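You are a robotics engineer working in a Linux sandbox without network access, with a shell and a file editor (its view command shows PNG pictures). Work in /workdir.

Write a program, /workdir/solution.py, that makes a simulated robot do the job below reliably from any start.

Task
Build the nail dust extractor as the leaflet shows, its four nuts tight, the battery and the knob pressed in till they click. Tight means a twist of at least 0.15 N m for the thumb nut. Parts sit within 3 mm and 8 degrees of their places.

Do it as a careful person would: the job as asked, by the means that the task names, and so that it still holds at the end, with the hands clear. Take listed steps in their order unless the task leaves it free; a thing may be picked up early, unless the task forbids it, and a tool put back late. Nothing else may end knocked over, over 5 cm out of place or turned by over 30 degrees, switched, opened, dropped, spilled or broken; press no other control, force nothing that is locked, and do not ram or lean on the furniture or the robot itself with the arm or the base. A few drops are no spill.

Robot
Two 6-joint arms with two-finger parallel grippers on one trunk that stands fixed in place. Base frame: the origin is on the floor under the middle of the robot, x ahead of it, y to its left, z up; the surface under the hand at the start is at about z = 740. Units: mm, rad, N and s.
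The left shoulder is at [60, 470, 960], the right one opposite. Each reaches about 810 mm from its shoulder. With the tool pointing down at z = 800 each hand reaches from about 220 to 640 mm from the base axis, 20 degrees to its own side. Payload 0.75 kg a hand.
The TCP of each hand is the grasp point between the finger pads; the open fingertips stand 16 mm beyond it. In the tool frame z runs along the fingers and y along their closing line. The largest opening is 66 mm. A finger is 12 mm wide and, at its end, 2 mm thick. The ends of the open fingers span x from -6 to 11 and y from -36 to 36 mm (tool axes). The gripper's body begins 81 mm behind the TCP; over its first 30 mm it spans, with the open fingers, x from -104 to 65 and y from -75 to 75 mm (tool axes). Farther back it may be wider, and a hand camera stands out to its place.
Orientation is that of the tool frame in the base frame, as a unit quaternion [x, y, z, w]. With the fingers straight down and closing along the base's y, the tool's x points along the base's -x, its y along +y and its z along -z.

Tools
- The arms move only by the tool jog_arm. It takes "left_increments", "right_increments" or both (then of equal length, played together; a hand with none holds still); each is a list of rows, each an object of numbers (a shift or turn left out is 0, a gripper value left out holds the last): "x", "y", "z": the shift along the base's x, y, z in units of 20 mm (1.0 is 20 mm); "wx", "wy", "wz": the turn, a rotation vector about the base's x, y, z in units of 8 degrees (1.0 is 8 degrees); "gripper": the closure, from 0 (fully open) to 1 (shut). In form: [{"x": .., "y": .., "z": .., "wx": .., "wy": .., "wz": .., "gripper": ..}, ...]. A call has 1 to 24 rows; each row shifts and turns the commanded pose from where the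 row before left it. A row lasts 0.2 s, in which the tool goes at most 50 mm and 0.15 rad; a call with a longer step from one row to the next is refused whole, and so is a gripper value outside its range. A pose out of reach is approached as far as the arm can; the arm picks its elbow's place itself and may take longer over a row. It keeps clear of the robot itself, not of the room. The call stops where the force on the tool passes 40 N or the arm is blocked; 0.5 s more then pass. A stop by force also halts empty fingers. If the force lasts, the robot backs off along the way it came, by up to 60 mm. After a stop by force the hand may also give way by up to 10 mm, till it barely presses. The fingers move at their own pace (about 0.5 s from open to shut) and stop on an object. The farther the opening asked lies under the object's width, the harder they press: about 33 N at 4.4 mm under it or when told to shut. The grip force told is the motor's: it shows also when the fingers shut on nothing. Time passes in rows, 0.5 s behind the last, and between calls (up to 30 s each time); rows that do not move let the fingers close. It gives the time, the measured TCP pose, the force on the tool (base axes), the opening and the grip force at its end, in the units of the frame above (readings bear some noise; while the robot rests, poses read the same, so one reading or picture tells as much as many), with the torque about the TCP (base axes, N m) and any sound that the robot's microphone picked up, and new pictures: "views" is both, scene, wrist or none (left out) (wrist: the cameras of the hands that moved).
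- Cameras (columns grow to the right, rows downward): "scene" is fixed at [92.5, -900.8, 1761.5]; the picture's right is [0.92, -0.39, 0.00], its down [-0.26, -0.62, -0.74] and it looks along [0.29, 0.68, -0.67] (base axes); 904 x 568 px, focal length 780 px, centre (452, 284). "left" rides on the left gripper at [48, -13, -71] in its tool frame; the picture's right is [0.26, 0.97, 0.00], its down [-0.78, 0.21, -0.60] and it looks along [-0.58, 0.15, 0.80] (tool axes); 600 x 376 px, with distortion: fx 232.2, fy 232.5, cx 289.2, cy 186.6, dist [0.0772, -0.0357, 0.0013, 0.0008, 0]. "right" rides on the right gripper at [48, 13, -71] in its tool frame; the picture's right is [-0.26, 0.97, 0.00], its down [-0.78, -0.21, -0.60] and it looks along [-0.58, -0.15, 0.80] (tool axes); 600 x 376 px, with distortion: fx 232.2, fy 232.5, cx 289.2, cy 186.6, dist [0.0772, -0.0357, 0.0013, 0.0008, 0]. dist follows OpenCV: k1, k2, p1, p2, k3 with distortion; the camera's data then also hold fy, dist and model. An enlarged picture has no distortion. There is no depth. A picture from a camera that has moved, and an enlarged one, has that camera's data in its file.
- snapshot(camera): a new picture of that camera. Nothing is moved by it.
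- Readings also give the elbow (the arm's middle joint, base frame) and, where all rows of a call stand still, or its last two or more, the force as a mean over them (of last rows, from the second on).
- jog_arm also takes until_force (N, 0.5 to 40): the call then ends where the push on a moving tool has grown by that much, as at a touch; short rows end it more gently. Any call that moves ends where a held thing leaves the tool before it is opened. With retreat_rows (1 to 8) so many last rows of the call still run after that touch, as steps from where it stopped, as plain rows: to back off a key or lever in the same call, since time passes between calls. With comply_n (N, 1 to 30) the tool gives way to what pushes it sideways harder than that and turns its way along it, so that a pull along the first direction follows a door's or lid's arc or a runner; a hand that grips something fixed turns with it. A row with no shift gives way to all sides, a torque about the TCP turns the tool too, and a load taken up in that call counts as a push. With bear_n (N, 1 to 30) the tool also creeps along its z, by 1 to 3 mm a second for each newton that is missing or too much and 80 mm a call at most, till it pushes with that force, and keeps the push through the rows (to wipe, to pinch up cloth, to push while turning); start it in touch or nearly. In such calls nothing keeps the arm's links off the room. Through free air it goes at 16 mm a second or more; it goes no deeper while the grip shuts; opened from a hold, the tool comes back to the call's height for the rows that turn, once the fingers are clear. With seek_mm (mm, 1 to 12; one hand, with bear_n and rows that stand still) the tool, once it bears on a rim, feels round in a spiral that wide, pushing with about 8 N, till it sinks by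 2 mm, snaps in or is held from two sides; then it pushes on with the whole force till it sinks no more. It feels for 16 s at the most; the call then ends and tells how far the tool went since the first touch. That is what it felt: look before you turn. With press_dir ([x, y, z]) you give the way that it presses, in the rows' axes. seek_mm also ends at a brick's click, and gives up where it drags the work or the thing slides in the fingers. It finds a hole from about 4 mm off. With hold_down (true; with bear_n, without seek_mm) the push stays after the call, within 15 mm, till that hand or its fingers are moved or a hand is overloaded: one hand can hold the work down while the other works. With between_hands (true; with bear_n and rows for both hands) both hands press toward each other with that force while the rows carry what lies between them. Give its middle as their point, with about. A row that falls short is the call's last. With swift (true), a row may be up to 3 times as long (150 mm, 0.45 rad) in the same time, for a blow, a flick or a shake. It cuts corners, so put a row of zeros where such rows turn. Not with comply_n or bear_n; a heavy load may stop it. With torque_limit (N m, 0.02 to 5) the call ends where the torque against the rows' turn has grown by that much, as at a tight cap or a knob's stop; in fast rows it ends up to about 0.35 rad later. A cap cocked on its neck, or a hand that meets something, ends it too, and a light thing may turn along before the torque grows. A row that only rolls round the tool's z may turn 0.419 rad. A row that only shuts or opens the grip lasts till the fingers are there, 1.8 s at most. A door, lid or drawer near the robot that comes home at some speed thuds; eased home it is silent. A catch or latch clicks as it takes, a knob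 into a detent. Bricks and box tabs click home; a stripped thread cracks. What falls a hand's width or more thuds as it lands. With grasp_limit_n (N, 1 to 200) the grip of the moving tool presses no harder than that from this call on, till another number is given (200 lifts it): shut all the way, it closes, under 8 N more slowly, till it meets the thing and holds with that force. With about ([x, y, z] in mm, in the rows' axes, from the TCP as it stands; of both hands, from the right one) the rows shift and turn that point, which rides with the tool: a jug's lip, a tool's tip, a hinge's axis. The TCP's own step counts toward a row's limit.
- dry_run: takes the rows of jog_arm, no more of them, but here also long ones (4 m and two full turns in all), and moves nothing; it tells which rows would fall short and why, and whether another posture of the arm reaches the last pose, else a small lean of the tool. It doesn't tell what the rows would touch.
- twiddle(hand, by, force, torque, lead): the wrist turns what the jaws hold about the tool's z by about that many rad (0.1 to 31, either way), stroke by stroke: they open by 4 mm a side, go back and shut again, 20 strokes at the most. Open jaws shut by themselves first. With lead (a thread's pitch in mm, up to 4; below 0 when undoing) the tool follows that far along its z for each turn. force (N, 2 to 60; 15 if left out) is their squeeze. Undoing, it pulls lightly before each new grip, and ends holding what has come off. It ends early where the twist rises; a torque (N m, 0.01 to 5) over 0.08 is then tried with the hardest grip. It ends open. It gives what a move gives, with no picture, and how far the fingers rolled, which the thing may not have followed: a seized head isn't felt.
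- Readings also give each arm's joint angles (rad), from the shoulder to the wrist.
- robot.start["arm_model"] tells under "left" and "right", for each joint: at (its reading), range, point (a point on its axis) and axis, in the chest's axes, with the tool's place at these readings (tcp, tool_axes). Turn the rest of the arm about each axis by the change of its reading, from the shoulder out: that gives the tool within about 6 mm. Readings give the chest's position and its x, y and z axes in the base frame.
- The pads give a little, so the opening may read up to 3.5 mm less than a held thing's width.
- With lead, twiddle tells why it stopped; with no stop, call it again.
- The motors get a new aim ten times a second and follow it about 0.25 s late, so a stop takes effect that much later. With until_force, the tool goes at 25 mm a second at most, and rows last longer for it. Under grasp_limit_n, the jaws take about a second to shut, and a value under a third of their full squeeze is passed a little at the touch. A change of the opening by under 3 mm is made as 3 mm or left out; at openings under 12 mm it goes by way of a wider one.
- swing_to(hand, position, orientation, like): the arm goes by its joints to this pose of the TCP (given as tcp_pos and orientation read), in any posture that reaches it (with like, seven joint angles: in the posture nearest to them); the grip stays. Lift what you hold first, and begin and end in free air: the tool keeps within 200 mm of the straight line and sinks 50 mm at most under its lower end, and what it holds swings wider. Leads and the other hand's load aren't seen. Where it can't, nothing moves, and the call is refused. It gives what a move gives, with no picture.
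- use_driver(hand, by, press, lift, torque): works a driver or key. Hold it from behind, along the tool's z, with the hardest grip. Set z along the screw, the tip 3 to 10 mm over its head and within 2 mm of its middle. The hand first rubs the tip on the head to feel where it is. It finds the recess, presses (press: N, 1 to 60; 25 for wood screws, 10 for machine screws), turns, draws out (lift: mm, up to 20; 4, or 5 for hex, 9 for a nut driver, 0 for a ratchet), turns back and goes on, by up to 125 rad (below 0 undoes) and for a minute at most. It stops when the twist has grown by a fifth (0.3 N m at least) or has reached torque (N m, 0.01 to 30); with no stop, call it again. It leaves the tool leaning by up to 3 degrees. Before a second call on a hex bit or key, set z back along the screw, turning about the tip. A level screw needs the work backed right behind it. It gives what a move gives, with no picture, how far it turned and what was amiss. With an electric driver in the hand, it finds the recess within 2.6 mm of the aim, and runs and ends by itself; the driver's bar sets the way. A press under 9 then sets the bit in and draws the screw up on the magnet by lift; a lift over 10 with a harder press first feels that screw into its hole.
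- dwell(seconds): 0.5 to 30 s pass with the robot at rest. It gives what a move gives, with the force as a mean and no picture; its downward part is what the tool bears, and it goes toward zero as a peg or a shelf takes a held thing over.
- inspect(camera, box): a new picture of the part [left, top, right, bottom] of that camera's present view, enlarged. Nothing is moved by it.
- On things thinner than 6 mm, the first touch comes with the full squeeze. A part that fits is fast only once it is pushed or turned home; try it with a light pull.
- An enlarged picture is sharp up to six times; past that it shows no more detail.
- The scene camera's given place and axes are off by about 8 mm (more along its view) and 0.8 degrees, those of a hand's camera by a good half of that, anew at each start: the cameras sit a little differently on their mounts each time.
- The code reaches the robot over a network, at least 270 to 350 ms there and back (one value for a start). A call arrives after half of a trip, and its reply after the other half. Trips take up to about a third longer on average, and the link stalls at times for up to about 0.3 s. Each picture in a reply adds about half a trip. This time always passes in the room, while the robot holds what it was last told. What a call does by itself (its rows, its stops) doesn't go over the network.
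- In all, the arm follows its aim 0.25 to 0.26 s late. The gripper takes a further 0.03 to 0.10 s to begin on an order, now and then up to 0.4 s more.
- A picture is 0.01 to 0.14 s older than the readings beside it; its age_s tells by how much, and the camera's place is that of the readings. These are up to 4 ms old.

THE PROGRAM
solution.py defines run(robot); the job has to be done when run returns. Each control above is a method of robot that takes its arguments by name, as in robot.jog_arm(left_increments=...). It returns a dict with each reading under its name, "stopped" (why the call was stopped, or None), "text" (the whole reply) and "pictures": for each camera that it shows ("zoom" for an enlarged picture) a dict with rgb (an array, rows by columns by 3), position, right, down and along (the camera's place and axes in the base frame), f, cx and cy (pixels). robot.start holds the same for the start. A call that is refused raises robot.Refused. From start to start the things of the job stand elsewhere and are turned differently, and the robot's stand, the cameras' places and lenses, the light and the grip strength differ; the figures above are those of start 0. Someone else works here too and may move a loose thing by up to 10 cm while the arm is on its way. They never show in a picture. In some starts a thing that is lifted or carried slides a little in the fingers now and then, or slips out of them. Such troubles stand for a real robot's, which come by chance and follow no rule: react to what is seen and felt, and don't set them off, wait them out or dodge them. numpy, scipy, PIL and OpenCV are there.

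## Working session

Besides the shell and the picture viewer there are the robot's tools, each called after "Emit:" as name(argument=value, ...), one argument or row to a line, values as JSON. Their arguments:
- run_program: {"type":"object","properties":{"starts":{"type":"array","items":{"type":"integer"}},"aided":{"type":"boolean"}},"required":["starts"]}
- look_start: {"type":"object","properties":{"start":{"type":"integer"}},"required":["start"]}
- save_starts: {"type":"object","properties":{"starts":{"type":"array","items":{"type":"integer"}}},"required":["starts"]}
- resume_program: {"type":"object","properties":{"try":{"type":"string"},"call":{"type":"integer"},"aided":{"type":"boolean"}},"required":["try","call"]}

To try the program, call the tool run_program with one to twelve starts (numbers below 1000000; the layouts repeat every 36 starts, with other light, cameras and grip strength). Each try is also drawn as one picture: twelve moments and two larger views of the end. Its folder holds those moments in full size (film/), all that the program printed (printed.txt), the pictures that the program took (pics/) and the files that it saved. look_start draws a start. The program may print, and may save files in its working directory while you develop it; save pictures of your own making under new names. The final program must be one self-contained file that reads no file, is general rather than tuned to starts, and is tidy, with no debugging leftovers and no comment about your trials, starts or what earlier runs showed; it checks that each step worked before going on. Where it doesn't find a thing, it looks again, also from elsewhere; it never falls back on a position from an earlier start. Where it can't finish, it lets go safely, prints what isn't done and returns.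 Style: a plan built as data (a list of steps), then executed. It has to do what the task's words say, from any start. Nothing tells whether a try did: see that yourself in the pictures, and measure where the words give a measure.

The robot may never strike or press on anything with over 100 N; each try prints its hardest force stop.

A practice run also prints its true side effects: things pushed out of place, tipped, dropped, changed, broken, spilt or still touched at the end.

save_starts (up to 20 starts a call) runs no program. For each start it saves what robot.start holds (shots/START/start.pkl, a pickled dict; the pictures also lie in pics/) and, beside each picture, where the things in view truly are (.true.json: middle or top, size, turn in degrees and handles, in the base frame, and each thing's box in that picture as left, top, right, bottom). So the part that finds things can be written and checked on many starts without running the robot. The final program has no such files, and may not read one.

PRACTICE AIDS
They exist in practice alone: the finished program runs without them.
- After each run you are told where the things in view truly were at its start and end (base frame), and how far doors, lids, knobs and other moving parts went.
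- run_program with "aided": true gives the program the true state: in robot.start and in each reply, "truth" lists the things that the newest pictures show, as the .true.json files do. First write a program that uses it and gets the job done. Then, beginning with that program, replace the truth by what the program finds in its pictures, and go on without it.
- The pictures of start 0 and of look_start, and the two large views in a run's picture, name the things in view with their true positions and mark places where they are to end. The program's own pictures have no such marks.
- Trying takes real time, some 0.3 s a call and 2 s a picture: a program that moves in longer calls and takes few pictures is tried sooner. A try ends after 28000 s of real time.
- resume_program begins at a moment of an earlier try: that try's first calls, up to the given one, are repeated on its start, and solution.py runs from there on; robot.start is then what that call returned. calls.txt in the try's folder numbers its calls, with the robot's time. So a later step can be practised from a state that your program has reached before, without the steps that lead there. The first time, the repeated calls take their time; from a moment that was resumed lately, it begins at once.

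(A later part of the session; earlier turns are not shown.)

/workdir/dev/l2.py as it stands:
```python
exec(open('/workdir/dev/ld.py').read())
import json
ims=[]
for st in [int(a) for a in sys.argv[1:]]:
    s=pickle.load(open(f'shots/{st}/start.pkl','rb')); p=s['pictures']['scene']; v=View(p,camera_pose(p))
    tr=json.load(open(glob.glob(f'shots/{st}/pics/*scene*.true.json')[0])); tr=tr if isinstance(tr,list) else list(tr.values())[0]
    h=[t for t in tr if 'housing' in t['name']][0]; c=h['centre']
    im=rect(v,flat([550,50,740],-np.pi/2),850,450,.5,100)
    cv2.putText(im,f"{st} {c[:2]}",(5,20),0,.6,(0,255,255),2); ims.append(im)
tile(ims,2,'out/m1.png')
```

View /workdir/out/m1.png

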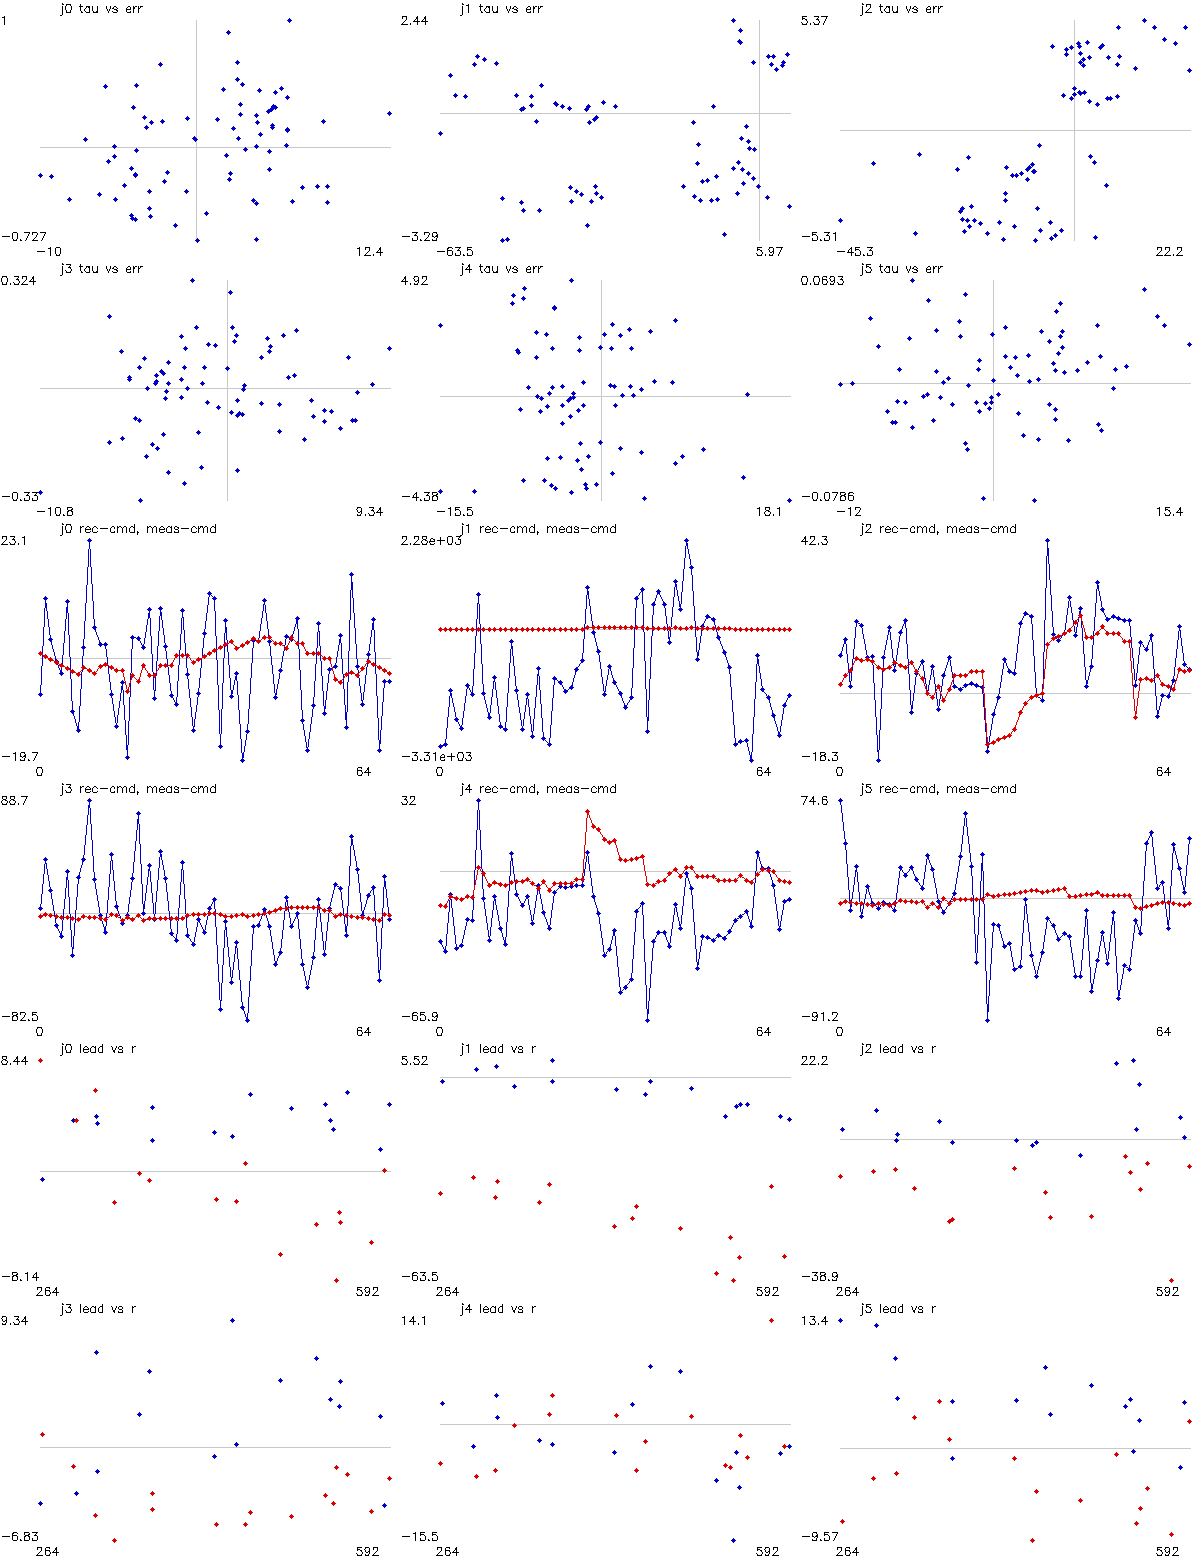

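```bash
cd /workdir; head -c 400 shots/0/pics/*scene*.true.json; echo; sed -i 's/tr=tr if isinstance(tr,list) else list(tr.values())\[0\]/tr=[x for x in tr.values() if isinstance(x,list)][0]/' dev/l2.py; python3 dev/l2.py 0 1 2 3 4 9 13 10 && echo ok
```

```text
{"time_s": 0.0, "things": [{"name": "extractor housing", "centre": [511.0, 155.0, 784.0], "size": [216.0, 214.0, 89.0], "yaw": -89.0, "tilt": 0, "foot_top_z": [740.0, 829.0], "box": [372, 204, 519, 328]}, {"name": "fan damper", "centre": [341.0, 471.0, 745.0], "size": [15.0, 14.0, 10.0], "yaw": 39.0, "tilt": 0, "foot_top_z": [740.0, 750.0]}, {"name": "frame spacer", "centre": [684.0, 294.0, 745.0]
ok
```

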